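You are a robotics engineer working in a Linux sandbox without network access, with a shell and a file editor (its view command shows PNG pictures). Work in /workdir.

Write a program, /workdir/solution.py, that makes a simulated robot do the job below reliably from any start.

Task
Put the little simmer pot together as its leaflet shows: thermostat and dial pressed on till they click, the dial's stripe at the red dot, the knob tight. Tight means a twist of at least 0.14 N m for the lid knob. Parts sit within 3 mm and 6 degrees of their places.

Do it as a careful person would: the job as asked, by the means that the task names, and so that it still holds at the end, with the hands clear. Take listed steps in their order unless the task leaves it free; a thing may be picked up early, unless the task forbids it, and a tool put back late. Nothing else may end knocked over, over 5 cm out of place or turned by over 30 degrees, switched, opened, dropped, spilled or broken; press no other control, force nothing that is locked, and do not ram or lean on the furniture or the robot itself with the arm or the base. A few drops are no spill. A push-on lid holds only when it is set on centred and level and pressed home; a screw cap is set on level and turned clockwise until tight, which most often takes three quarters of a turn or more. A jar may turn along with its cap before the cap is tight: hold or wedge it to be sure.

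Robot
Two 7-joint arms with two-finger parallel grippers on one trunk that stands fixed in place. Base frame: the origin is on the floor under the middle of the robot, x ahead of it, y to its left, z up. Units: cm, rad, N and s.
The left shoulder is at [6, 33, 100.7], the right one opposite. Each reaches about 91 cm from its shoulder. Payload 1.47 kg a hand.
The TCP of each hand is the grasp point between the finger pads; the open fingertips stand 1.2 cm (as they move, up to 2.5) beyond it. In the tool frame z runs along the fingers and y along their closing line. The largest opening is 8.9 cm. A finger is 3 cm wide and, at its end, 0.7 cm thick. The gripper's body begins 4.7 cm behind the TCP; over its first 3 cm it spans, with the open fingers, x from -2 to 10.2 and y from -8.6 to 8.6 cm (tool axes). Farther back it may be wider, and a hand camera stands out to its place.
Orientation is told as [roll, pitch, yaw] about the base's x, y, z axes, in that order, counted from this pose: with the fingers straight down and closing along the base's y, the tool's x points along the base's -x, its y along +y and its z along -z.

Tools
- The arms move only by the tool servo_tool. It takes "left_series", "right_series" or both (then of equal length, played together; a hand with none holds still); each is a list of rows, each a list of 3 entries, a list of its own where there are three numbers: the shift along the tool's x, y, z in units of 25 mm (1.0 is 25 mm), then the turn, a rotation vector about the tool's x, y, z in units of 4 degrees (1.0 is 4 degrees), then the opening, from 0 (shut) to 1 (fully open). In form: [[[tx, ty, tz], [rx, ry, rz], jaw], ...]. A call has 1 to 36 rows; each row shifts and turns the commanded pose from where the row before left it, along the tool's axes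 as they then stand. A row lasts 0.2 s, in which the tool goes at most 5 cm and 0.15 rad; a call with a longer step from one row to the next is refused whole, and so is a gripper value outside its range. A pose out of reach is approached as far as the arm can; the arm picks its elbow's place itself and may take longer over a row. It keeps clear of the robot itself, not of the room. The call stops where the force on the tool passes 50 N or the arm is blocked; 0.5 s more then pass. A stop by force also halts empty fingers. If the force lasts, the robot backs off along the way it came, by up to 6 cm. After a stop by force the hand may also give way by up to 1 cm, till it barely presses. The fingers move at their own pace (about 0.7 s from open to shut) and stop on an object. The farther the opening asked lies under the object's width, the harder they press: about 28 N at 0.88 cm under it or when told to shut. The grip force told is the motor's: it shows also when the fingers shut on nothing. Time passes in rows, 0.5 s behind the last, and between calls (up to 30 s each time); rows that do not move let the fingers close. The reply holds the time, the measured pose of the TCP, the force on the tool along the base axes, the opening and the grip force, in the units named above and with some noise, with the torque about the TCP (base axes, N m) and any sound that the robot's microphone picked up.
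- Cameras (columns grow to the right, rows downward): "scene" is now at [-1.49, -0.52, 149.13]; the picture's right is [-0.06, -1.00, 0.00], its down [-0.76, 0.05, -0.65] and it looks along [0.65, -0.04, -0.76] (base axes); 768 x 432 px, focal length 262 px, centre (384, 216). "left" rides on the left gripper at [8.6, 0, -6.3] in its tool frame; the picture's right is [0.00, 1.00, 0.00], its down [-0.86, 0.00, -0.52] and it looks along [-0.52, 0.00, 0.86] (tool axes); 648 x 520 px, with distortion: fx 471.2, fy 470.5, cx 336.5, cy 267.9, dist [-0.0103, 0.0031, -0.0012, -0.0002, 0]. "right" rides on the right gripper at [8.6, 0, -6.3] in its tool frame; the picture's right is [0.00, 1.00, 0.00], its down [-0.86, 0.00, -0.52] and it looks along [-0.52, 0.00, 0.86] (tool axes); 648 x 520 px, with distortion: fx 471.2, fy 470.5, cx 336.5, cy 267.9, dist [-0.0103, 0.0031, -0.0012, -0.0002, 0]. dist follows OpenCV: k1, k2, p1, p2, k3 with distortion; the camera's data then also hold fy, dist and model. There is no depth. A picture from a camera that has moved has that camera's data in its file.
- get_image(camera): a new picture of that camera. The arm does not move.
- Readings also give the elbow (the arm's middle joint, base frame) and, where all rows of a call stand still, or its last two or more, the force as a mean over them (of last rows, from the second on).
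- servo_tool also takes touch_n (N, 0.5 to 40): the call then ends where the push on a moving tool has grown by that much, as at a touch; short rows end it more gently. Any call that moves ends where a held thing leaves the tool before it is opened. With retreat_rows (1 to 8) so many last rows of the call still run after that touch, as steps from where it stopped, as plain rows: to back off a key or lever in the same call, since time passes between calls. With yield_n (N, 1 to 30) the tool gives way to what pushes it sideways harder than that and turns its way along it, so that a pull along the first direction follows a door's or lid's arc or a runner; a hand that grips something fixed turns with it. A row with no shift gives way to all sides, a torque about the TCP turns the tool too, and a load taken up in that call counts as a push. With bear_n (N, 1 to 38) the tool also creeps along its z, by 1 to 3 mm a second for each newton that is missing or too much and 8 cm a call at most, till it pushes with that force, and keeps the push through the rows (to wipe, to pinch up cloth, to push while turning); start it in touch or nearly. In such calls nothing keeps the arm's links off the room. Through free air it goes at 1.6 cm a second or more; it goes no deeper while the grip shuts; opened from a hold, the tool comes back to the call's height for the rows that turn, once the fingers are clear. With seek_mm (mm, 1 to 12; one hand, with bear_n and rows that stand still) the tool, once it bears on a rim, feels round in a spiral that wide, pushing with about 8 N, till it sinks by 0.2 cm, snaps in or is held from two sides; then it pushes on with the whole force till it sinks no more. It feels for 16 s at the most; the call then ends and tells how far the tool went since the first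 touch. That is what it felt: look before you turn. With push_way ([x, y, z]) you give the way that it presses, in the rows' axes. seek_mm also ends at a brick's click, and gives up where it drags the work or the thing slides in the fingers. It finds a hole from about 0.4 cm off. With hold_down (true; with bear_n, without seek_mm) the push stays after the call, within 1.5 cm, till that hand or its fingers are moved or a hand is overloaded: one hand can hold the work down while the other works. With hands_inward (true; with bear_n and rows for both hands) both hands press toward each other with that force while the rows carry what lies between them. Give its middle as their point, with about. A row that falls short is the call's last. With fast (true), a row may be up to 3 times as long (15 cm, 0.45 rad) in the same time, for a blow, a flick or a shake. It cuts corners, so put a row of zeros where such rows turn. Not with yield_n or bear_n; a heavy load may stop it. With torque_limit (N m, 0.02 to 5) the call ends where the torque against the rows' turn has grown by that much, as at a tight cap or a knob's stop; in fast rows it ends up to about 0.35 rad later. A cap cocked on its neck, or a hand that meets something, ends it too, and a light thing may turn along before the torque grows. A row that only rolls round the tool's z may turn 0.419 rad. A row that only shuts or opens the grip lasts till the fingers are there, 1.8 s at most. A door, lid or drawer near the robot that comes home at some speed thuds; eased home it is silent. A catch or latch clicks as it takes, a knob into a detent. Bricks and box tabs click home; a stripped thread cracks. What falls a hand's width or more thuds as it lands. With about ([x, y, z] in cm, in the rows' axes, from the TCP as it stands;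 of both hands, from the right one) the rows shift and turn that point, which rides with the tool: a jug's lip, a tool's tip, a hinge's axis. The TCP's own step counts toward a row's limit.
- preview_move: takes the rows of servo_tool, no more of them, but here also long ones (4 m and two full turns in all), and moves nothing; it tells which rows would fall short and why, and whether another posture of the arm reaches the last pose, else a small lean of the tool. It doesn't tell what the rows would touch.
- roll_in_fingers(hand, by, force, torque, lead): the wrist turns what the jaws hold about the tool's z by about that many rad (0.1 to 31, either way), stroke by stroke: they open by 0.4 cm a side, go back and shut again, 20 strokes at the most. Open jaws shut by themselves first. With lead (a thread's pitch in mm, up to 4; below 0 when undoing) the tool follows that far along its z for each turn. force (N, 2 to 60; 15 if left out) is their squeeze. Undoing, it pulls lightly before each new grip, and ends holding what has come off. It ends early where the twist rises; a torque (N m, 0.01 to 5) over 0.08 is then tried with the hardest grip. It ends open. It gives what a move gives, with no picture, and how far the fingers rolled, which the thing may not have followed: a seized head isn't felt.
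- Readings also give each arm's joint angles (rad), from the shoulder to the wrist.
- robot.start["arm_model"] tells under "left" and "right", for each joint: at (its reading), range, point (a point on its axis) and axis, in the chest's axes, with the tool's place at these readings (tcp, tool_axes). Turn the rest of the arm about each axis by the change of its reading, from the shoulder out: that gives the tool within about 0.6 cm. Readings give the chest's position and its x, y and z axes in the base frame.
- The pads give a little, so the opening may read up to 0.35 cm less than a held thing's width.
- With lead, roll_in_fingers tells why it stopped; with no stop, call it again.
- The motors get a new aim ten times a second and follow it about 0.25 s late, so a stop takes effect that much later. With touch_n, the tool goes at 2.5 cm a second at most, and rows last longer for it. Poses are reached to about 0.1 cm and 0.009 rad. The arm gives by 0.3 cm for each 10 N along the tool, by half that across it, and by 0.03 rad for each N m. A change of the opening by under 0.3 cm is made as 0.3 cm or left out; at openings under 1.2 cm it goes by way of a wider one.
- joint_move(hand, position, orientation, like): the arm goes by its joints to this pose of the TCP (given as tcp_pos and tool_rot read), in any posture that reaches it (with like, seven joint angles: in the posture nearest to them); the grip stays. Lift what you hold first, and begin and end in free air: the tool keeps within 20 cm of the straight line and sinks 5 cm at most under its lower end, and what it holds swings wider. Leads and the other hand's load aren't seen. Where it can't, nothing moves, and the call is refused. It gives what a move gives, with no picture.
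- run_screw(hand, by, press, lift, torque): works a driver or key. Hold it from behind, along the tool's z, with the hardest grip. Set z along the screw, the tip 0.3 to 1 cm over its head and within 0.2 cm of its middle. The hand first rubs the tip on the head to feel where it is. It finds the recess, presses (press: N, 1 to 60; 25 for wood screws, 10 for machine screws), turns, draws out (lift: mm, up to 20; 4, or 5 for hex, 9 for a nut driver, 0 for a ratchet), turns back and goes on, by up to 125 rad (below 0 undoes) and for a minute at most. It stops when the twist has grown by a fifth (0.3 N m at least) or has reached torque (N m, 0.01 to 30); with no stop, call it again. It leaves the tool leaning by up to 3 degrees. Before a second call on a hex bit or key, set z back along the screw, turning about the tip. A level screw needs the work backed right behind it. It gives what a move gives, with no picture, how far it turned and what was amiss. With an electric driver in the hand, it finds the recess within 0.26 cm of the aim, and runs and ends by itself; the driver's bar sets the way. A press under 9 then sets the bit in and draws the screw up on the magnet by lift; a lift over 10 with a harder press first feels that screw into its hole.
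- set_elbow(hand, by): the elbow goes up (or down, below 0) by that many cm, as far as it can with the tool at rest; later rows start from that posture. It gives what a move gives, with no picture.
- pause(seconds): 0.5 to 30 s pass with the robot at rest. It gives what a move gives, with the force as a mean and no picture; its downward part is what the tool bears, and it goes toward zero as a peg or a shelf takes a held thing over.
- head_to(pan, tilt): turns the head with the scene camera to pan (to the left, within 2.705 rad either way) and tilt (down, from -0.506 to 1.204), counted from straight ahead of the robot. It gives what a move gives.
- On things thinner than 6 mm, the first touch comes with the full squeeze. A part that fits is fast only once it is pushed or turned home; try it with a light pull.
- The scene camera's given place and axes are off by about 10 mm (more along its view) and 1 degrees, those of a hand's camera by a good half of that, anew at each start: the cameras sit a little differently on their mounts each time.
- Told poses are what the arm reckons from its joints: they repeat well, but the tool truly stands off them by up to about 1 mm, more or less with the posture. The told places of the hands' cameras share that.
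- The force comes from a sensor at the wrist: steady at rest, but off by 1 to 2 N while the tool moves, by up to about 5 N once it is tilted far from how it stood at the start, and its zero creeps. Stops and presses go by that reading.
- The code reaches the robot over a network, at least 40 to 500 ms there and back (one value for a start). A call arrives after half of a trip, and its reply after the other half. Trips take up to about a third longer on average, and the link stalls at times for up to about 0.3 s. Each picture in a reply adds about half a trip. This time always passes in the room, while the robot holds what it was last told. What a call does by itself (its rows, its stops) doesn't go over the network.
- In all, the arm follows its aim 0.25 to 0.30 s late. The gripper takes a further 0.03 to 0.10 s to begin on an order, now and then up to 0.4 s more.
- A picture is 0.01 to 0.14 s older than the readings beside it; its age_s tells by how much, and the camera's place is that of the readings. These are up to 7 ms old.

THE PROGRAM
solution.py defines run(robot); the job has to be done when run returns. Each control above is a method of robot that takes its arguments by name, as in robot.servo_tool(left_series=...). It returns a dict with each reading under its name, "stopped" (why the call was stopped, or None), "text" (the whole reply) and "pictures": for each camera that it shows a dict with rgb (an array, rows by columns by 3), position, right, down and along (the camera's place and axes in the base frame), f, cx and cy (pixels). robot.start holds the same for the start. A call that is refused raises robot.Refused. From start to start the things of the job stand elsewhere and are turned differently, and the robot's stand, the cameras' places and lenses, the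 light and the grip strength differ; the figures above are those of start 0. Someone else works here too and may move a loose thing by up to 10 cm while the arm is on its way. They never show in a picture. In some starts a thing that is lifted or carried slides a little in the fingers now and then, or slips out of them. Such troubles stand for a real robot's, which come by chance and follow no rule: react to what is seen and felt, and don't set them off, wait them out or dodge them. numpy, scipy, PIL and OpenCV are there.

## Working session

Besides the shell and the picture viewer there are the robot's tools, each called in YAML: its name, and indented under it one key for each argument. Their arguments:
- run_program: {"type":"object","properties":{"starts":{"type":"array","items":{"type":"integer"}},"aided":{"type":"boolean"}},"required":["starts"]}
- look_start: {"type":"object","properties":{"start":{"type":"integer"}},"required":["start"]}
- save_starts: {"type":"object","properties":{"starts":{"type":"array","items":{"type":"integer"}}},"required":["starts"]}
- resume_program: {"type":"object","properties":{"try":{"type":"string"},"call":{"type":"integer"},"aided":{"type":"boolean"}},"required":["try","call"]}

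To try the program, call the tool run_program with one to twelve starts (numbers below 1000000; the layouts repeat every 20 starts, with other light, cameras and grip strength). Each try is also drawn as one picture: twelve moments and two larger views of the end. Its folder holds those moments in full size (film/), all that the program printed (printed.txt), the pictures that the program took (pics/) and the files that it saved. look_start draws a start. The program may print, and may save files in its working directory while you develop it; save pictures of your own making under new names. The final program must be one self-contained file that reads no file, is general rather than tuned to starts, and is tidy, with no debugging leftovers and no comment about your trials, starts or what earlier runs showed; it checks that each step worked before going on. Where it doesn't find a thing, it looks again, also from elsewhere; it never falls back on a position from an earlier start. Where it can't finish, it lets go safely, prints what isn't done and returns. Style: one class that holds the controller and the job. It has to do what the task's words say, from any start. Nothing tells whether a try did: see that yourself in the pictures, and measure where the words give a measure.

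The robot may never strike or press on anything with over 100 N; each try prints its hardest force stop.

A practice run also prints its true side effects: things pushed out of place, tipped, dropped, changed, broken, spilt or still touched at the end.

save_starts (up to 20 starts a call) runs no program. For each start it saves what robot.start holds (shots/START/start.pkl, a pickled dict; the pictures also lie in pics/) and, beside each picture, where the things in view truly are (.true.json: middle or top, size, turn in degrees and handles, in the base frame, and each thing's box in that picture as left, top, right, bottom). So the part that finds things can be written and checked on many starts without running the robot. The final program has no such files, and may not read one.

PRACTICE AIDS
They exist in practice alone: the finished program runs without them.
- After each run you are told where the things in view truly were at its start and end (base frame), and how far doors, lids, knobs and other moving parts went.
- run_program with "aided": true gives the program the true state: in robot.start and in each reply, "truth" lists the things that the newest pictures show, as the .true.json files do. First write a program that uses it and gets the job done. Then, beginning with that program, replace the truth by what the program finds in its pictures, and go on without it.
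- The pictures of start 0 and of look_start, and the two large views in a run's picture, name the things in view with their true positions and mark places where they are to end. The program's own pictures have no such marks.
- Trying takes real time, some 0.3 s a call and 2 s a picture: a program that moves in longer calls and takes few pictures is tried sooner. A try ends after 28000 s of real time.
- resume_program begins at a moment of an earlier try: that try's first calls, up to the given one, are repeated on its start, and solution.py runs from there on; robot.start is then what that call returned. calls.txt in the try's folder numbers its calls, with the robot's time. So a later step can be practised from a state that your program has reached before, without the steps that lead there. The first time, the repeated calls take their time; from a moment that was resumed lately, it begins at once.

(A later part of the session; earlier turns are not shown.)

View /workdir/v/a.png

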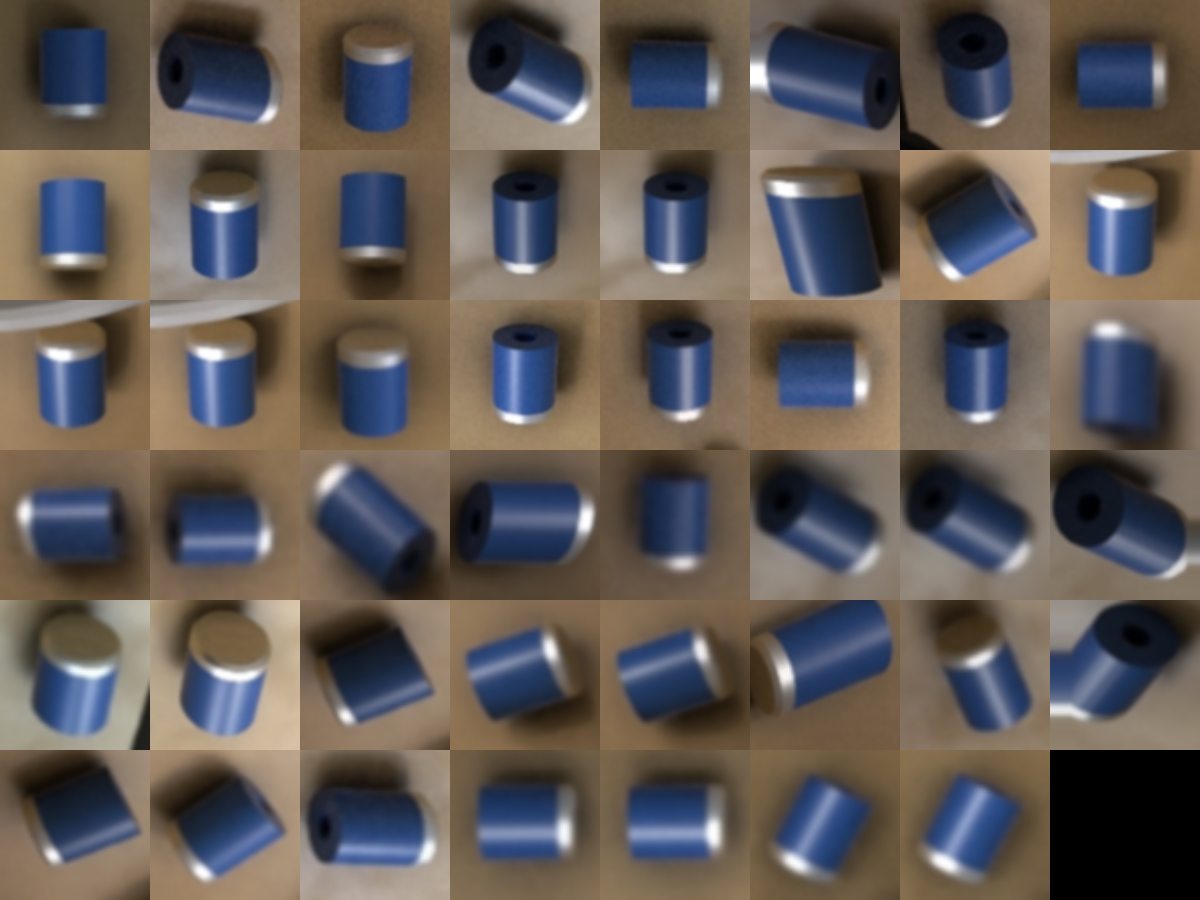

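```bash
cd /workdir && wc -l src/*.py && cat src/a_geom.py src/b_parts.py
```

```text
  170 src/a_geom.py
  200 src/b_parts.py
  317 src/c_vision.py
  111 src/d_arm.py
  857 src/e_job.py
 1655 total
"""Puts the little simmer pot together in the order of its leaflet.

Every part is known by its shape.  The shapes are fitted to the edges in the hand cameras' pictures to
find the parts on the table, in the fingers and on the pot, and they serve to keep the hands clear.
Lengths are in cm, angles in rad, poses are 4 x 4 matrices.  A hand's pose has its origin at the TCP, z
pointing back along the fingers, y along their closing line and x away from the camera.
"""
import re
from contextlib import suppress
from functools import cache, partial
from itertools import product
from types import SimpleNamespace as Record

import cv2
import numpy as np
from numpy import pi
from numpy.linalg import inv, norm
from scipy.optimize import least_squares
from scipy.spatial.transform import Rotation

# ---------------------------------------------------------------------------------------------- poses


def wrap(angle, period=2 * pi):
    return (angle + period / 2) % period - period / 2


def frame(position=(0, 0, 0), yaw=0.0, pitch=0.0, roll=0.0):
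    (cy, cp, cr), (sy, sp, sr) = np.cos([yaw, pitch, roll]), np.sin([yaw, pitch, roll])
    return np.array([[cy * cp, cy * sp * sr - sy * cr, cy * sp * cr + sy * sr, position[0]],
                     [sy * cp, sy * sp * sr + cy * cr, sy * sp * cr - cy * sr, position[1]],
                     [-sp, cp * sr, cp * cr, position[2]], [0, 0, 0, 1]])


def nudge(change):
    """The pose given by a shift and a rotation vector."""
    pose = frame(change[:3])
    pose[:3, :3] = cv2.Rodrigues(np.array(change[3:], float))[0]
    return pose


def shifted(pose, x=0.0, y=0.0, z=0.0):
    return frame((x, y, z)) @ pose


def turn_of(pose):
    return Rotation.from_matrix(pose[:3, :3]).as_rotvec()


def between(a, b, share):
    """The pose that lies a share of the way from a to b."""
    step = inv(a) @ b
    return a @ nudge(share * np.r_[step[:3, 3], turn_of(step)])


def heading(pose):
    return np.arctan2(-pose[0, 1], pose[1, 1])


def tilt(pose):
    return np.arccos(np.clip(pose[2, 2], -1, 1))


def apply(pose, points):
    return np.asarray(points, float) @ pose[:3, :3].T + pose[:3, 3]


def apart(a, b):
    """The level distance between two poses."""
    return norm(a[:2, 3] - b[:2, 3])


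def polar(radius, angle):
    return radius * np.cos(angle), radius * np.sin(angle)


# --------------------------------------------------------------------------------------------- shapes
# A solid is a row: is it round, middle x, y, outer radius or half length, bore or half width, foot, top.
# An edge is a set of rows: point, tangent, outward direction of its rounding, radius of the rounding.


def tube(radius, foot, top, bore=0.0, at=(0, 0)):
    return [1, *at, radius, bore, foot, top]


def box(x0, x1, y0, y1, foot, top):
    return [0, (x0 + x1) / 2, (y0 + y1) / 2, abs(x1 - x0) / 2, abs(y1 - y0) / 2, foot, top]


def ring(radius, z, rounding=0.0, up=1, at=(0, 0)):
    angles = np.linspace(0, 2 * pi, int(np.clip(radius * 42, 12, 96)), endpoint=False)
    out = np.c_[np.cos(angles), np.sin(angles), up + 0 * angles]
    points = out * (radius, radius, 0) + (*at, z) - out * rounding
    return np.c_[points, -out[:, 1], out[:, 0], 0 * angles, out, rounding + 0 * angles]


def line(a, b, rounding=0.0, out=(0, 0, 0)):
    """A straight edge; with a rounding but no outward direction, the two flanks of a rod."""
    a, b, out = np.array([a, b, out], float)
    count = int(np.clip(norm(b - a) / 0.17, 3, 20))
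    points = a + np.outer((np.arange(count) + 0.5) / count, b - a) - out * rounding
    return np.c_[points, np.tile([*(b - a) / norm(b - a), *out, rounding], (count, 1))]


def flanks(radius, foot, top, at=(0, 0)):
    return line((*at, foot), (*at, top), radius)


def box_edges(x0, x1, y0, y1, foot, top, rounding=0.0):
    ends = np.sort([[x0, x1], [y0, y1], [foot, top]])
    edges = []
    for axis, i, j in product(range(3), (-1, 1), (-1, 1)):
        out, along = np.roll([0, i, j], axis), np.eye(3)[axis]
        middle = ends.mean(1) + out * (ends[:, 1] - ends[:, 0]) / 2
        half = along * (np.ptp(ends[axis]) / 2 - rounding)
        edges.append(line(middle - half, middle + half, rounding, out))
    return np.vstack(edges)


def outline_at(x0, x1, y0, y1, z):
    corners = [(x0, y0, z), (x1, y0, z), (x1, y1, z), (x0, y1, z)]
    return np.vstack([line(corners[i - 1], corners[i]) for i in range(4)])


def distance(solids, points):
    """How far each point lies outside the nearest of the solids."""
    is_round, cx, cy, a, b, foot, top = solids.T[:, :, None]
    x, y, z = points[:, 0] - cx, points[:, 1] - cy, points[:, 2]
    radius = np.hypot(x, y)
    level = np.where(is_round, np.maximum(radius - a, np.where(b > 0, b - radius, -9)),
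                     np.maximum(abs(x) - a, abs(y) - b))
    return np.maximum(level, np.maximum(foot - z, z - top)).min(0)


def corners(solids):
    """The corners of a box round each of the solids."""
    return np.array([(x + i * a, y + j * (a if is_round else b), z) for is_round, x, y, a, b, *ends in solids
                     for i, j, z in product((-1, 1), (-1, 1), ends)])


def bounds(solids):
    """One box round all the solids."""
    half = np.c_[solids[:, 3], np.where(solids[:, 0], solids[:, 3], solids[:, 4])]
    (x0, y0), (x1, y1) = (solids[:, 1:3] - half).min(0), (solids[:, 1:3] + half).max(0)
    return np.array([box(x0, x1, y0, y1, solids[:, 5].min(), solids[:, 6].max())])


def hidden(solids, points, eye, grow):
    """Which of the points the solids, grown a little, hide from the eye."""
    is_round, cx, cy, a, b, foot, top = solids.T[:, :, None]
    x, y, z = points[:, 0] - cx, points[:, 1] - cy, points[:, 2]
    dx, dy, dz = (eye - points + 1e-7).T

    def slab(offset, rate, half):
        return -offset / rate - half / abs(rate), -offset / rate + half / abs(rate)

    def disc(radius):
        rate = dx * dx + dy * dy
        middle = -(x * dx + y * dy) / rate
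        half = np.sqrt(np.maximum(middle ** 2 - (x * x + y * y - radius ** 2) / rate, 0))
        return middle - half, middle + half

    high, outer, inner = slab(z - (foot + top) / 2, dz, (top - foot) / 2 + grow), disc(a + grow), disc(b - grow)
    long, wide = slab(x, dx, a + grow), slab(y, dy, b + grow)
    enter = np.maximum(np.maximum(high[0], 0), np.where(is_round, outer[0], np.maximum(long[0], wide[0])))
    leave = np.minimum(np.minimum(high[1], 1), np.where(is_round, outer[1], np.minimum(long[1], wide[1])))
    in_bore = (is_round > 0) & (b > 0) & (enter >= inner[0]) & (leave <= inner[1])
    return ((enter < leave) & ~in_bore).any(0)


UPRIGHT, ON_SIDE, ON_TOP = (0, 0), (pi / 2, 0), (pi, 0)


def shape(solids, rounds=(), marks=(), period=0.0, rims=(), tint='grey', rests=(), lean=0.3,
          play=(0.04, 0.03, 0.2, 0.005, 0.05, 0.02), **more):
    """A part.

    rounds: its edges that look alike at any turn;  marks: those that tell its turn, which repeats after `period`
    rims: the radii of its circles at the height `rim_z`;  least: the share of its edges that has to be found
    tint: its colour, seen round the circle `patch` (radius, z);  play: how it tends to shift in the fingers
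    rests: the ways (pitch, turn about its own axis) other than upright in which it may come to lie
    lean: how far from such a rest it may be let go and still fall into it
    """
    solids = np.array(solids, float)
    rounds, marks = (np.vstack([np.zeros((0, 10)), *edges]) for edges in (rounds, marks))
    edges = np.vstack([rounds, marks])
    return Record(solids=solids, rounds=rounds, marks=marks, edges=edges, period=period, rims=rims, tint=tint,
                  rests=[UPRIGHT, *rests], lean=lean, play=play, height=solids[:, 6].max(),
                  radius=norm(edges[:, :2], axis=1).max(), **more)


def all_round(width, z, aside=0.0):
    """The grasps of a round part: where the fingertips' middle goes, and how wide the part is there."""
    return [(frame(yaw=yaw) @ frame((0, y, z)), width) for yaw in TURNS for y in {-aside, aside}]


def middle_of(part, pose):
    return apply(pose, (0, 0, part.height / 2))


TURNS = np.arange(24) * pi / 12
POSTS = [polar(3.6, k * 2 * pi / 3) for k in range(3)]
DIAL_PIN = (-9.7, 0)
PINS = [(at, 3.0, 5.43) for at in POSTS] + [((0, 0), 3.0, 3.99), (DIAL_PIN, 2.1, 3.08)]
PANEL = box_edges(-13.37, -6, -3.96, 3.96, 0, 2.1, 0.47)
SHELL_FITTINGS = [(side * a, side * b, -half, half, foot, top) for side in (-1, 1) for a, b, half, foot, top in (
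    (6.8, 8.54, 1.58, 7.5, 7.68), (7.69, 7.99, 1.18, 7.68, 9.45), (6.9, 8.15, 0.44, 0, 1.1))]

SOCKET = np.vstack(4 * [ring(0.34, 0)])
RIM_PLAY = (0.04, 0.04, 0.2, 0.02, 0.04, 0.015)

SHAPES = {
    'base': shape(
        [tube(7.7, 0, 2.0), tube(6.63, 0, 2.73), tube(6.44, 0, 2.98), box(-13.37, -6, -3.96, 3.96, 0, 2.1)]
        + [tube(0.29, foot, top, at=at) for at, foot, top in PINS]
        + [box(i * 0.5, i * 1.25, j * 7.2, j * 8.35, 0, 3.4) for i in (-1, 1) for j in (-1, 1)],
        rounds=[ring(7.7, 2.0), ring(6.63, 2.73), ring(6.44, 2.98)],
        marks=[PANEL[PANEL[:, 8] >= 0], ring(0.25, 2.16, at=(-11.65, 0))]
        + [edge for at, foot, top in PINS for edge in (flanks(0.29, foot + 0.3, top, at), ring(0.29, top, at=at))],
        period=2 * pi, rims=(7.7,), rim_z=2.0, patch=(5, 3), least=0.45),
    'dial': shape(
        [tube(1.4, 0, 1.53), tube(1.27, 0, 1.8)],
        rounds=[ring(1.4, 1.53), ring(1.27, 1.8), ring(1.4, 0), flanks(1.4, 0.1, 1.53), SOCKET],
        marks=[outline_at(0.1, 1.46, -0.19, 0.19, 1.81)]
        + [line((1.46, y, 0.4), (1.46, y, 1.7)) for y in (-0.19, 0.19)],
        period=2 * pi, rims=(1.36,), rim_z=1.6, tint='orange', patch=(1.2, 0.9), least=0.35,
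        grasps=all_round(2.8, 0.45), rests=(ON_SIDE, ON_TOP)),
    'shield': shape(
        [tube(6.11, 0, 1.42, 5.8), tube(6.11, 0, 0.13, 1.1)],
        rounds=[ring(6.11, 1.42), ring(5.8, 1.42), ring(6.11, 0), ring(5.8, 0.13), ring(1.1, 0.13)],
        marks=[ring(0.38, 0.13, at=at) for at in POSTS],
        period=2 * pi / 3, rims=(6.11, 5.8), rim_z=1.42, tint='gold', patch=(2.4, 0.2), least=0.38,
        grasps=all_round(0.4, 0.42, 5.95), play=RIM_PLAY),
    'thermostat': shape(
        [tube(0.99, 0, 2.2), tube(0.89, 0, 2.59)],
        rounds=[ring(0.99, 0), ring(0.99, 2.2), ring(0.89, 2.59), flanks(0.99, 0, 2.2), SOCKET],
        rims=(0.95,), rim_z=2.5, tint='blue', patch=(0.8, 0.3), least=0.5,
        grasps=all_round(2.0, 0.9), rests=(ON_SIDE, ON_TOP)),
    'spacer': shape(
        [tube(0.8, 0, 1.8, 0.36)],
        rounds=[ring(0.8, 1.8), ring(0.36, 1.8), ring(0.8, 0), flanks(0.8, 0, 1.8)],
        rims=(0.8, 0.36), rim_z=1.8, patch=(0.58, 1.8), least=0.5, grasps=all_round(1.6, 0.5), rests=(ON_SIDE,), lean=0.5),
    'plate': shape(
        [tube(5.6, 0, 2.1, 5.3), tube(5.6, 0, 0.69, 1.13)],
        rounds=[ring(5.6, 2.1), ring(5.3, 2.1), ring(5.6, 0), ring(5.3, 0.69), ring(1.13, 0.69)],
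        marks=[ring(0.375, 0.69, at=at) for at in POSTS],
        period=2 * pi / 3, rims=(5.6, 5.3), rim_z=2.1, patch=(2.4, 0.7), least=0.38,
        grasps=all_round(0.4, 0.98, 5.45), play=RIM_PLAY),
    'shell': shape(
        [tube(7.0, 0.2, 10.28, 6.68)] + [box(*size) for size in SHELL_FITTINGS],
        rounds=[ring(7.0, 10.28), ring(6.68, 10.28), ring(7.0, 0.2), ring(6.68, 0.2), flanks(7.0, 0.2, 10.28)],
        marks=[box_edges(*size) for size in SHELL_FITTINGS],
        period=pi, rims=(7.0, 6.68), rim_z=10.28, patch=(6.84, 10.28), least=0.33,
        grasps=all_round(0.4, 8.0, 6.84), play=RIM_PLAY),
    'handle': shape(
        [box(-1.83, -0.45, -1.67, 1.67, 0, 1.98), box(-0.52, 1.78, -2.07, 2.07, 0, 2.0)],
        marks=[box_edges(-1.83, -0.57, -1.67, 1.67, 0, 1.98), box_edges(-0.52, 1.78, -2.07, 2.07, 0, 2.0, 0.52),
               outline_at(-1.42, -0.98, -1.24, 1.24, 1.98)],
        period=2 * pi, rim_z=1.2, patch=(1.2, 1.5), least=0.55,
        grasps=[(frame((0.63, 0, 0.5), yaw), 4.1) for yaw in (0, pi)]
        + [(frame((0, 0, 0.5), yaw), 3.6) for yaw in (-pi / 2, pi / 2)],
        rests=(ON_SIDE, (pi / 2, pi / 2), (pi / 2, pi))),
    'crock': shape(
        [tube(7.39, 7.3, 7.76, 5.8), tube(6.1, 4, 7.76, 5.5), tube(5.0, 0, 4)],
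        rounds=[ring(7.39, 7.76), ring(5.63, 7.98), ring(5.89, 8.16)],
        rims=(7.39, 5.63), rim_z=7.85, tint='dark', patch=(5.0, 7.9), least=0.38,
        grasps=all_round(2.0, 6.5, 6.43), play=(0.04, 0.05, 0.2, 0.08, 0.04, 0.02)),
    'lid': shape(
        [tube(6.42, 0.6, 0.75, 5.2), tube(1.1, 2.4, 3.66), tube(0.3, 3.6, 4.8)],
        rounds=[ring(6.42, 0.93), ring(5.2, 0.76), ring(1.1, 3.66)],
        rims=(6.42, 5.2), rim_z=0.85, patch=(5.8, 0.85), least=0.48, grasps=all_round(2.2, 2.55)),
    'knob': shape(
        [tube(1.6, 1.49, 2.47), tube(1.4, 1.49, 2.7), tube(1.05, 0, 1.49)],
        rounds=[ring(1.6, 2.47), ring(1.4, 2.7), ring(1.6, 1.49), ring(1.05, 0), flanks(1.6, 1.49, 2.47),
                flanks(1.05, 0, 1.49), SOCKET],
        rims=(1.6,), rim_z=2.2, patch=(1.0, 2.6), least=0.5,
        grasps=all_round(3.2, 1.1), rests=(ON_SIDE, (1.22, 0), ON_TOP)),
}
LEAFLET_WIDTH = 42.0
LEAFLET = np.array([box(z / 2 - 1.2, 19, -23.5, 23.5, 0, z + 2) for z in range(0, 25, 2)])


def step(kind, host, seat, depth, finish=None):
    """A step of the leaflet: a part goes to a seat on its host, the last `depth` cm straight down."""
    return Record(kind=kind, host=host, seat=seat, depth=depth, finish=finish)


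STEPS = [step('dial', 'base', frame((*DIAL_PIN, 2.3), pi), 1.0, 'click'),
         step('shield', 'base', frame((0, 0, 3.0)), 2.7),
         step('thermostat', 'base', frame((0, 0, 3.1)), 1.2, 'click'),
         *[step('spacer', 'base', frame((*at, 3.17)), 2.5) for at in POSTS],
         step('plate', 'base', frame((0, 0, 4.97)), 0.8),
         step('shell', 'base', frame((0, 0, 2.17), pi / 2), 5.0),
         *[step('handle', 'shell', frame(yaw=yaw) @ frame((9.02, 0, 7.7)), 2.7) for yaw in (0, pi)],
         step('crock', 'shell', frame((0, 0, 3.5)), 7.2),
         step('lid', 'crock', frame((0, 0, 7.3)), 1.0),
         step('knob', 'lid', frame((0, 0, 4.1)), 0.8, 'screw')]
COUNTS = {kind: sum(each.kind == kind for each in STEPS) for kind in SHAPES}
PADS = (0, 0, -1.6)
SPARE_OPENING = 1.3


def fingertip(width):
    """How far the fingertips stand beyond the TCP at an opening."""
    return np.sqrt(5.5 ** 2 - (width / 2 - 0.9035) ** 2) - 3.004


def hand_solids(width):
    """Finger plates, their backs and links, then body, the box on its back and camera."""
    tip, half = fingertip(width), width / 2
    fingers = [box(-x, x, side * half, side * (half + thick), foot, top) for side in (-1, 1)
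               for x, thick, foot, top in ((1.5, 0.7, -tip, 4 - tip), (0.8, 1.3, 0.75 - tip, 3), (1, 2.8, 2.4, 4),
                                           (1, 4.3, 3.7, 7))]
    return np.array(fingers + [box(-3, 3, -4.7, 4.7, 4.6, 14), box(3, 5.3, -2, 2, 7.5, 12),
                               box(-10.2, -6.5, -1.8, 1.8, 4.7, 9)])


@cache
def hand_points(width):
    """Points all over a hand, closer together on its fingers."""
    points = []
    for _, x, y, a, b, foot, top in hand_solids(width):
        ends = ((x - a, x + a), (y - b, y + b), (foot, top))
        spacing = 0.55 if foot < 2 else 1.6
        points += product(*(np.linspace(low, high, int((high - low) / spacing) + 2) for low, high in ends))
    return np.array(points)


def overlap(a, b):
    """Whether two things claim the same place on the table."""
    span = norm(middle_of(a.part, a.pose)[:2] - middle_of(b.part, b.pose)[:2])
    return span < 0.85 * sum(max(thing.part.rims, default=1.7) for thing in (a, b))


@cache
def resting(kind, pitch, turn):
    """The pose of a part that is tipped over by the pitch and touches the table, with its middle over the origin."""
    part, pose = SHAPES[kind], frame(pitch=pitch) @ frame(yaw=turn)
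    lowest = apply(pose, corners(part.solids))[:, 2].min() if pitch else 0
    return shifted(pose, -middle_of(part, pose)[0], 0, -lowest)


def rest_of(thing):
    return max(thing.part.rests, key=lambda rest: resting(thing.kind, *rest)[2, :3] @ thing.pose[2, :3])


@cache
def grips_of(kind, rest):
    """The poses, in a part's own frame, in which a hand can take it, each with the part's width there and
    with a cost where the fingertips reach only a little way past its middle."""
    part, lying, tipped = SHAPES[kind], np.eye(4), rest[0] > 0
    grasps = product(part.grasps, (0, 0.15, 0.3, 0.45, 0.6, 0.75, -0.15, -0.3))
    if tipped:
        lying = resting(kind, *rest)
        x, y, _ = apply(lying, corners(part.solids)).T
        across = [(frame((x.min() + up, 0, 0.3), yaw), np.ptp(y)) for up in (1.3, 1.6, 2.0) for yaw in (0, pi)]
        others = [(frame((aside, 0, 0.3), yaw), np.ptp(y)) for aside in (-1, -0.4) for yaw in (0, pi)]
        if rest != ON_TOP:
            others += [(frame((0, aside, 0.3), yaw), part.height) for aside in (-0.8, 0, 0.8) for yaw in (-pi / 2, pi / 2)]
        grasps = [*product(across, (-0.6, -0.45, -0.3, -0.15, 0, 0.2, 0.45, 0.7, 0.85, 1)),
                  *product(others, (-0.3, 0, 0.2, 0.45, 0.7))]
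    grips, waist = [], np.outer(np.linspace(*part.solids[0, 5:], 7), (0, 0, 1))
    for (place, width), pitch in grasps:
        rise = fingertip(width) * np.cos(pitch) + 1.5 * abs(np.sin(pitch))
        grip = inv(lying) @ place @ frame((1.4 * np.sin(pitch), 0, rise), pitch=pitch)
        x, _, z = apply(inv(grip), waist).T
        depth = np.minimum(z + fingertip(width), 1.5 - abs(x)).max() + 0.4 * (width == part.height) if tipped else 1
        if depth > 0.2 and distance(part.solids, apply(grip, hand_points(round(width + SPARE_OPENING, 1)))).min() > 0.15:
            grips.append((grip, width, 3 * max(0.6 - depth, 0)))
    return grips
```

```bash
cd /workdir && cat src/c_vision.py
```

```text
# --------------------------------------------------------------------------------------------- vision


def make_view(picture, hand, width):
    """A picture freed of distortion, with its edges and the told camera pose."""
    lens = np.array([[picture['f'], 0, picture['cx']], [0, picture.get('fy', picture['f']), picture['cy']], [0, 0, 1]])
    size = picture['rgb'].shape[1::-1]
    maps = cv2.initUndistortRectifyMap(lens, np.array(picture.get('dist', np.zeros(5))), None, lens, size, cv2.CV_32F)
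    rgb = cv2.remap(picture['rgb'].astype(np.float32), *maps, cv2.INTER_CUBIC, borderMode=cv2.BORDER_REPLICATE)
    rgb = cv2.GaussianBlur(np.maximum(rgb, 0), (0, 0), 0.75)
    told = frame(picture['position'])
    told[:3, :3] = Rotation.from_matrix(np.c_[picture['right'], picture['down'], picture['along']]).as_matrix()
    tensor = edge_tensor(rgb)
    return Record(rgb=cv2.convertScaleAbs(rgb), lens=lens, told=told, tensor=tensor, field=edge_field(tensor),
                  hand=hand, blockers=[(hand_solids(width)[:8], hand)])


def hue_of(view):
    """Red and blue against green, as logarithms."""
    log = np.log(cv2.GaussianBlur(np.float32(view.rgb), (0, 0), 0.9) + 4)
    return log[..., ::2] - log[..., 1:2]


def correct(view, camera):
    """Sets the view's true pose and sorts its colours, given how the camera sits and how it renders grey."""
    red, blue = cv2.split(hue_of(view) - np.float32(camera.cast))
    light = view.rgb[..., 1]
    wood = (red > 0.09) & (red < 0.38) & (blue < -0.24) & (blue > -0.75)
    grey = (abs(red) < 0.13) & (abs(blue) < 0.2)
    view.tints = {'wood': wood, 'grey': grey, 'dark': grey & (light < 0.67 * np.median(light[wood | grey])),
                  'orange': (red > 0.4) & (blue < -0.45), 'blue': (blue > 0.2) & (red < -0.12),
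                  'gold': (red < 0.34) & ((blue < -0.52) | (light > 200))}
    view.pose = frame(camera.offset) @ view.told @ camera.mount
    return view


def edge_tensor(rgb):
    """Products of the colour gradients, relative to the local brightness."""
    bright = cv2.GaussianBlur(rgb.mean(2), (0, 0), 5)[..., None] + 30
    gx, gy = (cv2.Sobel(rgb, -1, *way) / (8 * bright) for way in ((1, 0), (0, 1)))
    return np.dstack([(gx * gx).mean(2), (gx * gy).mean(2), (gy * gy).mean(2)])


def edge_field(tensor):
    """Edge directions as doubled angles, of length near 1 on a clear edge and near 0 elsewhere."""
    xx, xy, yy = cv2.split(tensor)
    return np.dstack([xx - yy, 2 * xy]) / (xx + yy + FAINT_EDGE ** 2)[..., None]


FAINT_EDGE = 0.022


def doubled(normals):
    return np.stack([normals[..., 0] ** 2 - normals[..., 1] ** 2, 2 * normals[..., 0] * normals[..., 1]], -1)


def project(view, points):
    seen = apply(inv(view.pose), points) @ view.lens.T
    return seen[..., :2] / np.maximum(seen[..., 2:], 0.5)


def on_level(view, pixel, z):
    """The point at height z that a pixel shows."""
    ray = view.pose[:3, :3] @ inv(view.lens) @ (*pixel, 1)
    return view.pose[:3, 3] + ray * (z - view.pose[2, 3]) / ray[2]


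def sample(image, pixels):
    return cv2.remap(np.asarray(image, np.float32), np.float32(pixels), None, cv2.INTER_LINEAR)


def in_sight(view, points, blockers=()):
    pixels = project(view, points)
    seen = ((pixels > 4) & (pixels < np.array(view.rgb.shape[1::-1]) - 5)).all(1)
    for solids, pose in [*view.blockers, *blockers]:
        local = inv(pose)
        seen &= ~hidden(solids, apply(local, points), apply(local, view.pose[:3, 3]), 0.12)
    return seen


def contour(view, part, edges, pose, blockers=()):
    """The points of a part's edges that the view shows, in the part's frame, and their normals in the picture."""
    eye = apply(inv(pose), view.pose[:3, 3])
    side = np.cross(edges[:, 3:6], edges[:, :3] - eye)
    side /= norm(side, axis=1)[:, None]
    side, edges = np.vstack([side, -side[edges[:, 9] > 0]]), np.vstack([edges, edges[edges[:, 9] > 0]])
    points, out, rounding = edges[:, :3] + side * edges[:, 9:], edges[:, 6:9], edges[:, 9]
    rod = ~out.any(1)
    seen = (rounding == 0) | rod | ((side * out).sum(1) > 0.93)
    seen &= ~hidden(part.solids, points, eye, -0.05 - np.where(rod, 0, 0.35 * rounding))
    seen &= in_sight(view, apply(pose, points), blockers)
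    points, tangents = points[seen], edges[seen, 3:6]
    along = project(view, apply(pose, points + 0.01 * tangents)) - project(view, apply(pose, points))
    return points, along[:, ::-1] * (1, -1) / norm(along, axis=1)[:, None]


def match(view, pixels, normals, reach):
    """For each pixel, how far along its normal the best edge lies, and how clear that edge is."""
    steps = np.arange(-reach - 1, reach + 1.1, 0.5)
    xx, xy, yy = np.moveaxis(sample(view.tensor, pixels[:, None] + steps[:, None] * normals[:, None]), 2, 0)
    nx, ny = normals.T[:, :, None]
    power = xx * nx * nx + 2 * xy * nx * ny + yy * ny * ny
    strength = cv2.GaussianBlur(np.maximum(power, 0) / np.sqrt(xx + yy + 1e-9), (5, 1), 0.9)
    before, here, after = strength[:, :-2], strength[:, 1:-1], strength[:, 2:]
    clear = np.where((here > before) & (here >= after), here ** 2 / (here ** 2 + FAINT_EDGE ** 2), 0)
    best = np.arange(len(pixels)), (clear * here ** 0.3 * np.exp(-(steps[1:-1] / reach) ** 2)).argmax(1)
    bend = np.minimum(before[best] - 2 * here[best] + after[best], -1e-9)
    return steps[1:-1][best[1]] + 0.25 * np.clip((before[best] - after[best]) / bend, -1, 1), clear[best]


def fit(view, part, pose, slack, pivot=None, blockers=(), edges=None, reaches=(4, 2.5, 1.5)):
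    """Moves a part's pose onto the edges of the view.  `slack` tells how freely it may shift along and turn
    about the axes of `pivot`.  Returns the pose and the share of its visible edges that were found."""
    edges = part.edges if edges is None else edges
    pivot = frame(pose[:3, 3]) if pivot is None else pivot
    slack, change, score = np.array(slack, float), np.zeros(6), 0.0

    def posed(amounts):
        return pivot @ nudge(amounts * slack) @ inv(pivot) @ pose

    for reach in reaches:
        points, normals = contour(view, part, edges, posed(change), blockers)
        if len(points) < 12:
            return pose, 0.0

        def across(amounts):
            return (project(view, apply(posed(amounts), points)) * normals).sum(1)

        offsets, clear = match(view, project(view, apply(posed(change), points)), normals, reach)
        start = across(change)
        slopes = np.array([across(change + step) - start for step in 0.01 * np.eye(6)]).T / 0.01
        step, miss = np.zeros(6), offsets
        for scale in (reach, reach / 2, reach / 3, reach / 3):
            weighted = slopes.T * clear / (1 + (miss / scale) ** 2) ** 2 / 2
            step = np.linalg.solve(weighted @ slopes + np.eye(6), weighted @ offsets - change)
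            miss = offsets - slopes @ step
        change = change + step
        score = np.mean(clear * np.exp(-(miss / 1.3) ** 2))
    return posed(change), score


def search(view, part, edges, poses, reach, blockers=()):
    """Tries each pose with level shifts up to `reach`.  Returns (score, pose) pairs, the best first."""
    middle = middle_of(part, poses[0])
    size = view.lens[0, 0] / norm(middle - view.pose[:3, 3])
    stride = max(1.0, reach * size / 8)
    steps = np.arange(-round(reach * size / stride), round(reach * size / stride) + 1) * stride
    shifts = np.array(list(product(steps, steps)))
    field = cv2.GaussianBlur(view.field, (0, 0), 0.6 * stride)
    found = []
    for pose in poses:
        points, normals = contour(view, part, edges, pose, blockers)
        if len(points) > 5:
            pixels = project(view, apply(pose, points))
            scores = (sample(field, pixels + shifts[:, None]) * doubled(normals)).sum((1, 2)) / (len(points) + 6)
            moved = on_level(view, project(view, middle) + shifts[scores.argmax()], middle[2])
            found.append((scores.max(), shifted(pose, *(moved - middle))))
    return sorted(found, key=lambda pair: -pair[0])


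def from_above(view, image, corner, cell, size, z):
    """The image laid on the level z, as a grid indexed [y, x] that begins at `corner`."""
    grid = np.array([[cell, 0, corner[0]], [0, cell, corner[1]], [0, 0, z], [0, 0, 1]])
    return cv2.warpPerspective(np.asarray(image, np.float32), view.lens @ inv(view.pose)[:3] @ grid, size,
                               flags=cv2.INTER_LINEAR | cv2.WARP_INVERSE_MAP)


def candidates(view, part, z, area, by_rims):
    """The places within area (x0, x1, y0, y1) at level z that look most like the part's circles, or its colour."""
    cell = 0.1 if by_rims and part.radius < 3 else 0.2
    margin = part.radius + 1.5
    corner = np.array(area[::2]) - margin
    size = tuple(int((area[i + 1] - area[i] + 2 * margin) / cell) for i in (0, 2))
    tint = from_above(view, view.tints[part.tint], corner, cell, size, z)
    if by_rims:
        blur = max(0.3, 0.4 * cell * view.lens[0, 0] / (view.pose[2, 3] - z))
        flat = from_above(view, cv2.GaussianBlur(np.float32(view.rgb), (0, 0), blur), corner, cell, size, z)
        field = edge_field(edge_tensor(cv2.GaussianBlur(flat, (0, 0), 0.7)))
        offsets = np.stack(np.meshgrid(*2 * [np.arange(-int(margin / cell), int(margin / cell) + 1)]), -1) * cell
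        radius = norm(offsets, axis=2) + 1e-9
        band = sum(np.exp(-((radius - rim) / cell) ** 2) / rim for rim in part.rims)
        kernel = doubled(offsets / radius[..., None]) * (band / band.sum())[..., None]
        score = sum(cv2.filter2D(field[..., i], -1, kernel[..., i]) for i in (0, 1))
        score *= np.minimum(0.4 + 4 * cv2.GaussianBlur(tint, (0, 0), part.radius / cell), 1)
    else:
        spread = 0.45 * part.radius / cell
        score = cv2.GaussianBlur(tint, (0, 0), spread) - cv2.GaussianBlur(tint, (0, 0), 2.5 * spread)
    span = int(1 / cell) * 2 + 1
    rows, columns = np.nonzero((score == cv2.dilate(score, np.ones((span, span)))) & (score > 0.14))
    places = corner + cell * np.c_[columns, rows][np.argsort(-score[rows, columns])]
    return places[((places > area[::2]) & (places < area[1::2])).all(1)]


ON_TABLE = (1, 1, 0, 0, 0, 0.3)
SCATTER = np.random.default_rng(0).normal(size=(3000, 6)) * np.linspace(0.7, 3, 3000)[:, None]


def settle_on_edges(view, part, pose, reach, blockers=(), turn_known=False, slack=ON_TABLE):
    """Fits a part that rests near the pose, in any turn about the vertical."""
    def best_turns(edges, about, period, step, shift, count):
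        angles = np.arange(-2, 3) * step if turn_known else np.arange(0, period, step)
        turned = [about @ frame(yaw=angle) @ inv(about) @ pose for angle in angles]
        sectors = {}
        for _, start in search(view, part, edges, turned, shift, blockers):
            sectors.setdefault(round(turn_of(start @ inv(pose))[2] * 2), start)
        return list(sectors.values())[:count]

    if abs(pose[2, 2]) > 0.9 and len(part.rounds):
        for _, start in search(view, part, part.rounds, [pose], reach, blockers):
            pose, _ = fit(view, part, start, (1, 1, 0, 0, 0, 0), None, blockers, part.rounds)
        starts = [pose]
        if len(part.marks):
            step = 0.09 if part.radius < 3 else 0.045
            starts = [start for shift in (0, 0.12 * part.radius)
                      for start in best_turns(part.marks, frame(pose[:3, 3]), part.period, step, shift, 2)]
    else:
        starts = best_turns(part.edges, frame(middle_of(part, pose)), 2 * pi, pi / 30, max(reach, 0.6), 5)
    fits = [fit(view, part, start, slack, None, blockers) for start in starts]
    return max(fits, key=lambda pair: pair[1] * (1 + tint_share(view, part, pair[0], blockers)), default=(pose, 0.0))


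def fit_freely(view, part, pose, slack, pivot, blockers=()):
    """Like `fit`, but it also begins from the most promising of many poses scattered widely round the given one."""
    points, normals = contour(view, part, part.edges, pose, blockers)
    if len(points) < 12:
        return pose, 0.0
    few = slice(None, None, len(points) // 200 + 1)
    local, normals, changes = apply(inv(pivot) @ pose, points[few]), normals[few], SCATTER * slack
    pixels = project(view, apply(pivot, local + changes[:, None, :3] + np.cross(changes[:, None, 3:], local)))
    promise = (sample(cv2.GaussianBlur(view.field, (0, 0), 2), pixels) * doubled(normals)).sum((1, 2))
    starts = [pose] + [pivot @ nudge(changes[k]) @ inv(pivot) @ pose for k in np.argsort(-promise)[:8]]
    fits = [fit(view, part, start, slack, pivot, blockers, reaches=(6, 4, 2.5)) for start in starts]

    def merit(pair):
        change = inv(pivot) @ pair[0] @ inv(pose) @ pivot
        return pair[1] - 0.04 * np.log1p(norm(np.r_[change[:3, 3], turn_of(change)] / slack) ** 2 / 5)

    return fit(view, part, max(fits, key=merit)[0], slack, pivot, blockers, reaches=(2.5, 1.5))


def settle_roughly(view, part, pose, reach, turn_known):
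    """The same for a camera whose place is known only roughly."""
    return max((settle_on_edges(view, part, shifted(pose, z=z), reach, (), turn_known, (1, 1, 1, 0.02, 0.02, 0.3))
                for z in np.arange(-3, 4) * 0.6), key=lambda pair: pair[1])


def tint_share(view, part, pose, blockers=(), patch=None):
    """How much of a circle (radius, z) on the part shows its colour."""
    body = apply(pose, ring(*patch or part.patch)[:, :3])
    body = body[in_sight(view, body, blockers)]
    return sample(view.tints[part.tint], project(view, body)[None]).mean() if len(body) else 0.0


def sight_share(view, part, pose, blockers=()):
    return in_sight(view, apply(pose, part.edges[:, :3]), blockers).mean()


def calibrate(views, part, poses):
    """From the part's pose in each view, finds where it truly stands and how the camera sits on its mount."""
    first, unknowns = poses[0], np.zeros(10)

    def solution(values):
        return frame(first[:3, 3] + values[:3], heading(first) + values[3]), nudge(values[4:])

    def misses(values):
        pose, mount = solution(values)
        for view in views:
            view.pose = view.told @ mount
        return np.concatenate([values[4:] / (0.5, 0.5, 0.5, 0.02, 0.02, 0.02)] + [
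            clear * ((project(view, apply(pose, points)) * normals).sum(1) - found)
            for view, points, normals, found, clear in matches])

    for reach in (2, 4, 2):
        matches = []
        for view, pose in zip(views, poses):
            points, normals = contour(view, part, part.edges, pose)
            pixels = project(view, apply(pose, points))
            offsets, clear = match(view, pixels, normals, reach)
            matches.append((view, points, normals, (pixels * normals).sum(1) + offsets, clear))
        for loss in ('soft_l1', 'cauchy'):
            unknowns = least_squares(misses, unknowns, loss=loss).x
        error = np.median(abs(misses(unknowns)))
        poses = [solution(unknowns)[0]] * len(views)
    return *solution(unknowns), error


def bare_table(views, corner, cell, size, z):
    """A grid of the level z: 1 where wood was seen, -1 where only something else was, else 0."""
    wood = sum(from_above(view, cv2.blur(np.float32(view.tints['wood']), (3, 3)), corner, cell, size, z)
               for view in views)
    seen = sum(from_above(view, np.ones_like(view.tints['wood']), corner, cell, size, z) for view in views)
    return np.where(seen > 0.9, 2 * np.minimum(wood, 1) - 1, 0).astype(np.float32)


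def map_table(views, base):
    """The table's area (x0, x1, y0, y1) and the pose of the middle of the leaflet's foot."""
    cell, half = 0.5, 140
    offsets = (np.arange(2 * half + 1) - half) * cell
    bare = bare_table(views, base[:2, 3] + offsets[0], cell, (len(offsets),) * 2, base[2, 3])

    def brink(profile, side, nearest, farthest):
        fall = side * np.convolve(profile, np.repeat((-1, 1), 6), 'same')
        return offsets[np.where((side * offsets > nearest) & (side * offsets < farthest), fall, -99).argmax()] - cell / 2

    front = brink(bare[abs(offsets) < 40].mean(0), -1, 15, 40)
    right, left = (brink(bare[:, abs(offsets) < 15].mean(1), side, 35, 65) for side in (-1, 1))
    x, y = np.meshgrid(*2 * [offsets[abs(offsets) < LEAFLET_WIDTH / 2 + 4]])
    best = []
    for yaw in np.arange(-0.24, 0.25, 0.02):
        behind, along = x * np.cos(yaw) + y * np.sin(yaw), abs(y * np.cos(yaw) - x * np.sin(yaw))
        foot = np.where(along < LEAFLET_WIDTH / 2, -np.sign(behind), 2.0 * (behind > 0)) * (abs(behind) < 2.5)
        score = cv2.filter2D(bare, -1, foot) - 1e6 * ~np.outer(abs(offsets) < 20, (offsets > 8) & (offsets < 35))
        row, column = np.unravel_index(score.argmax(), score.shape)
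        best.append((score.max(), offsets[column], offsets[row], yaw))
    _, ahead, aside, yaw = max(best)
    return (np.array((front, ahead + 20, right, left)) + np.repeat(base[:2, 3], 2),
            frame(base[:3, 3] + (ahead, aside, 0), yaw))
```

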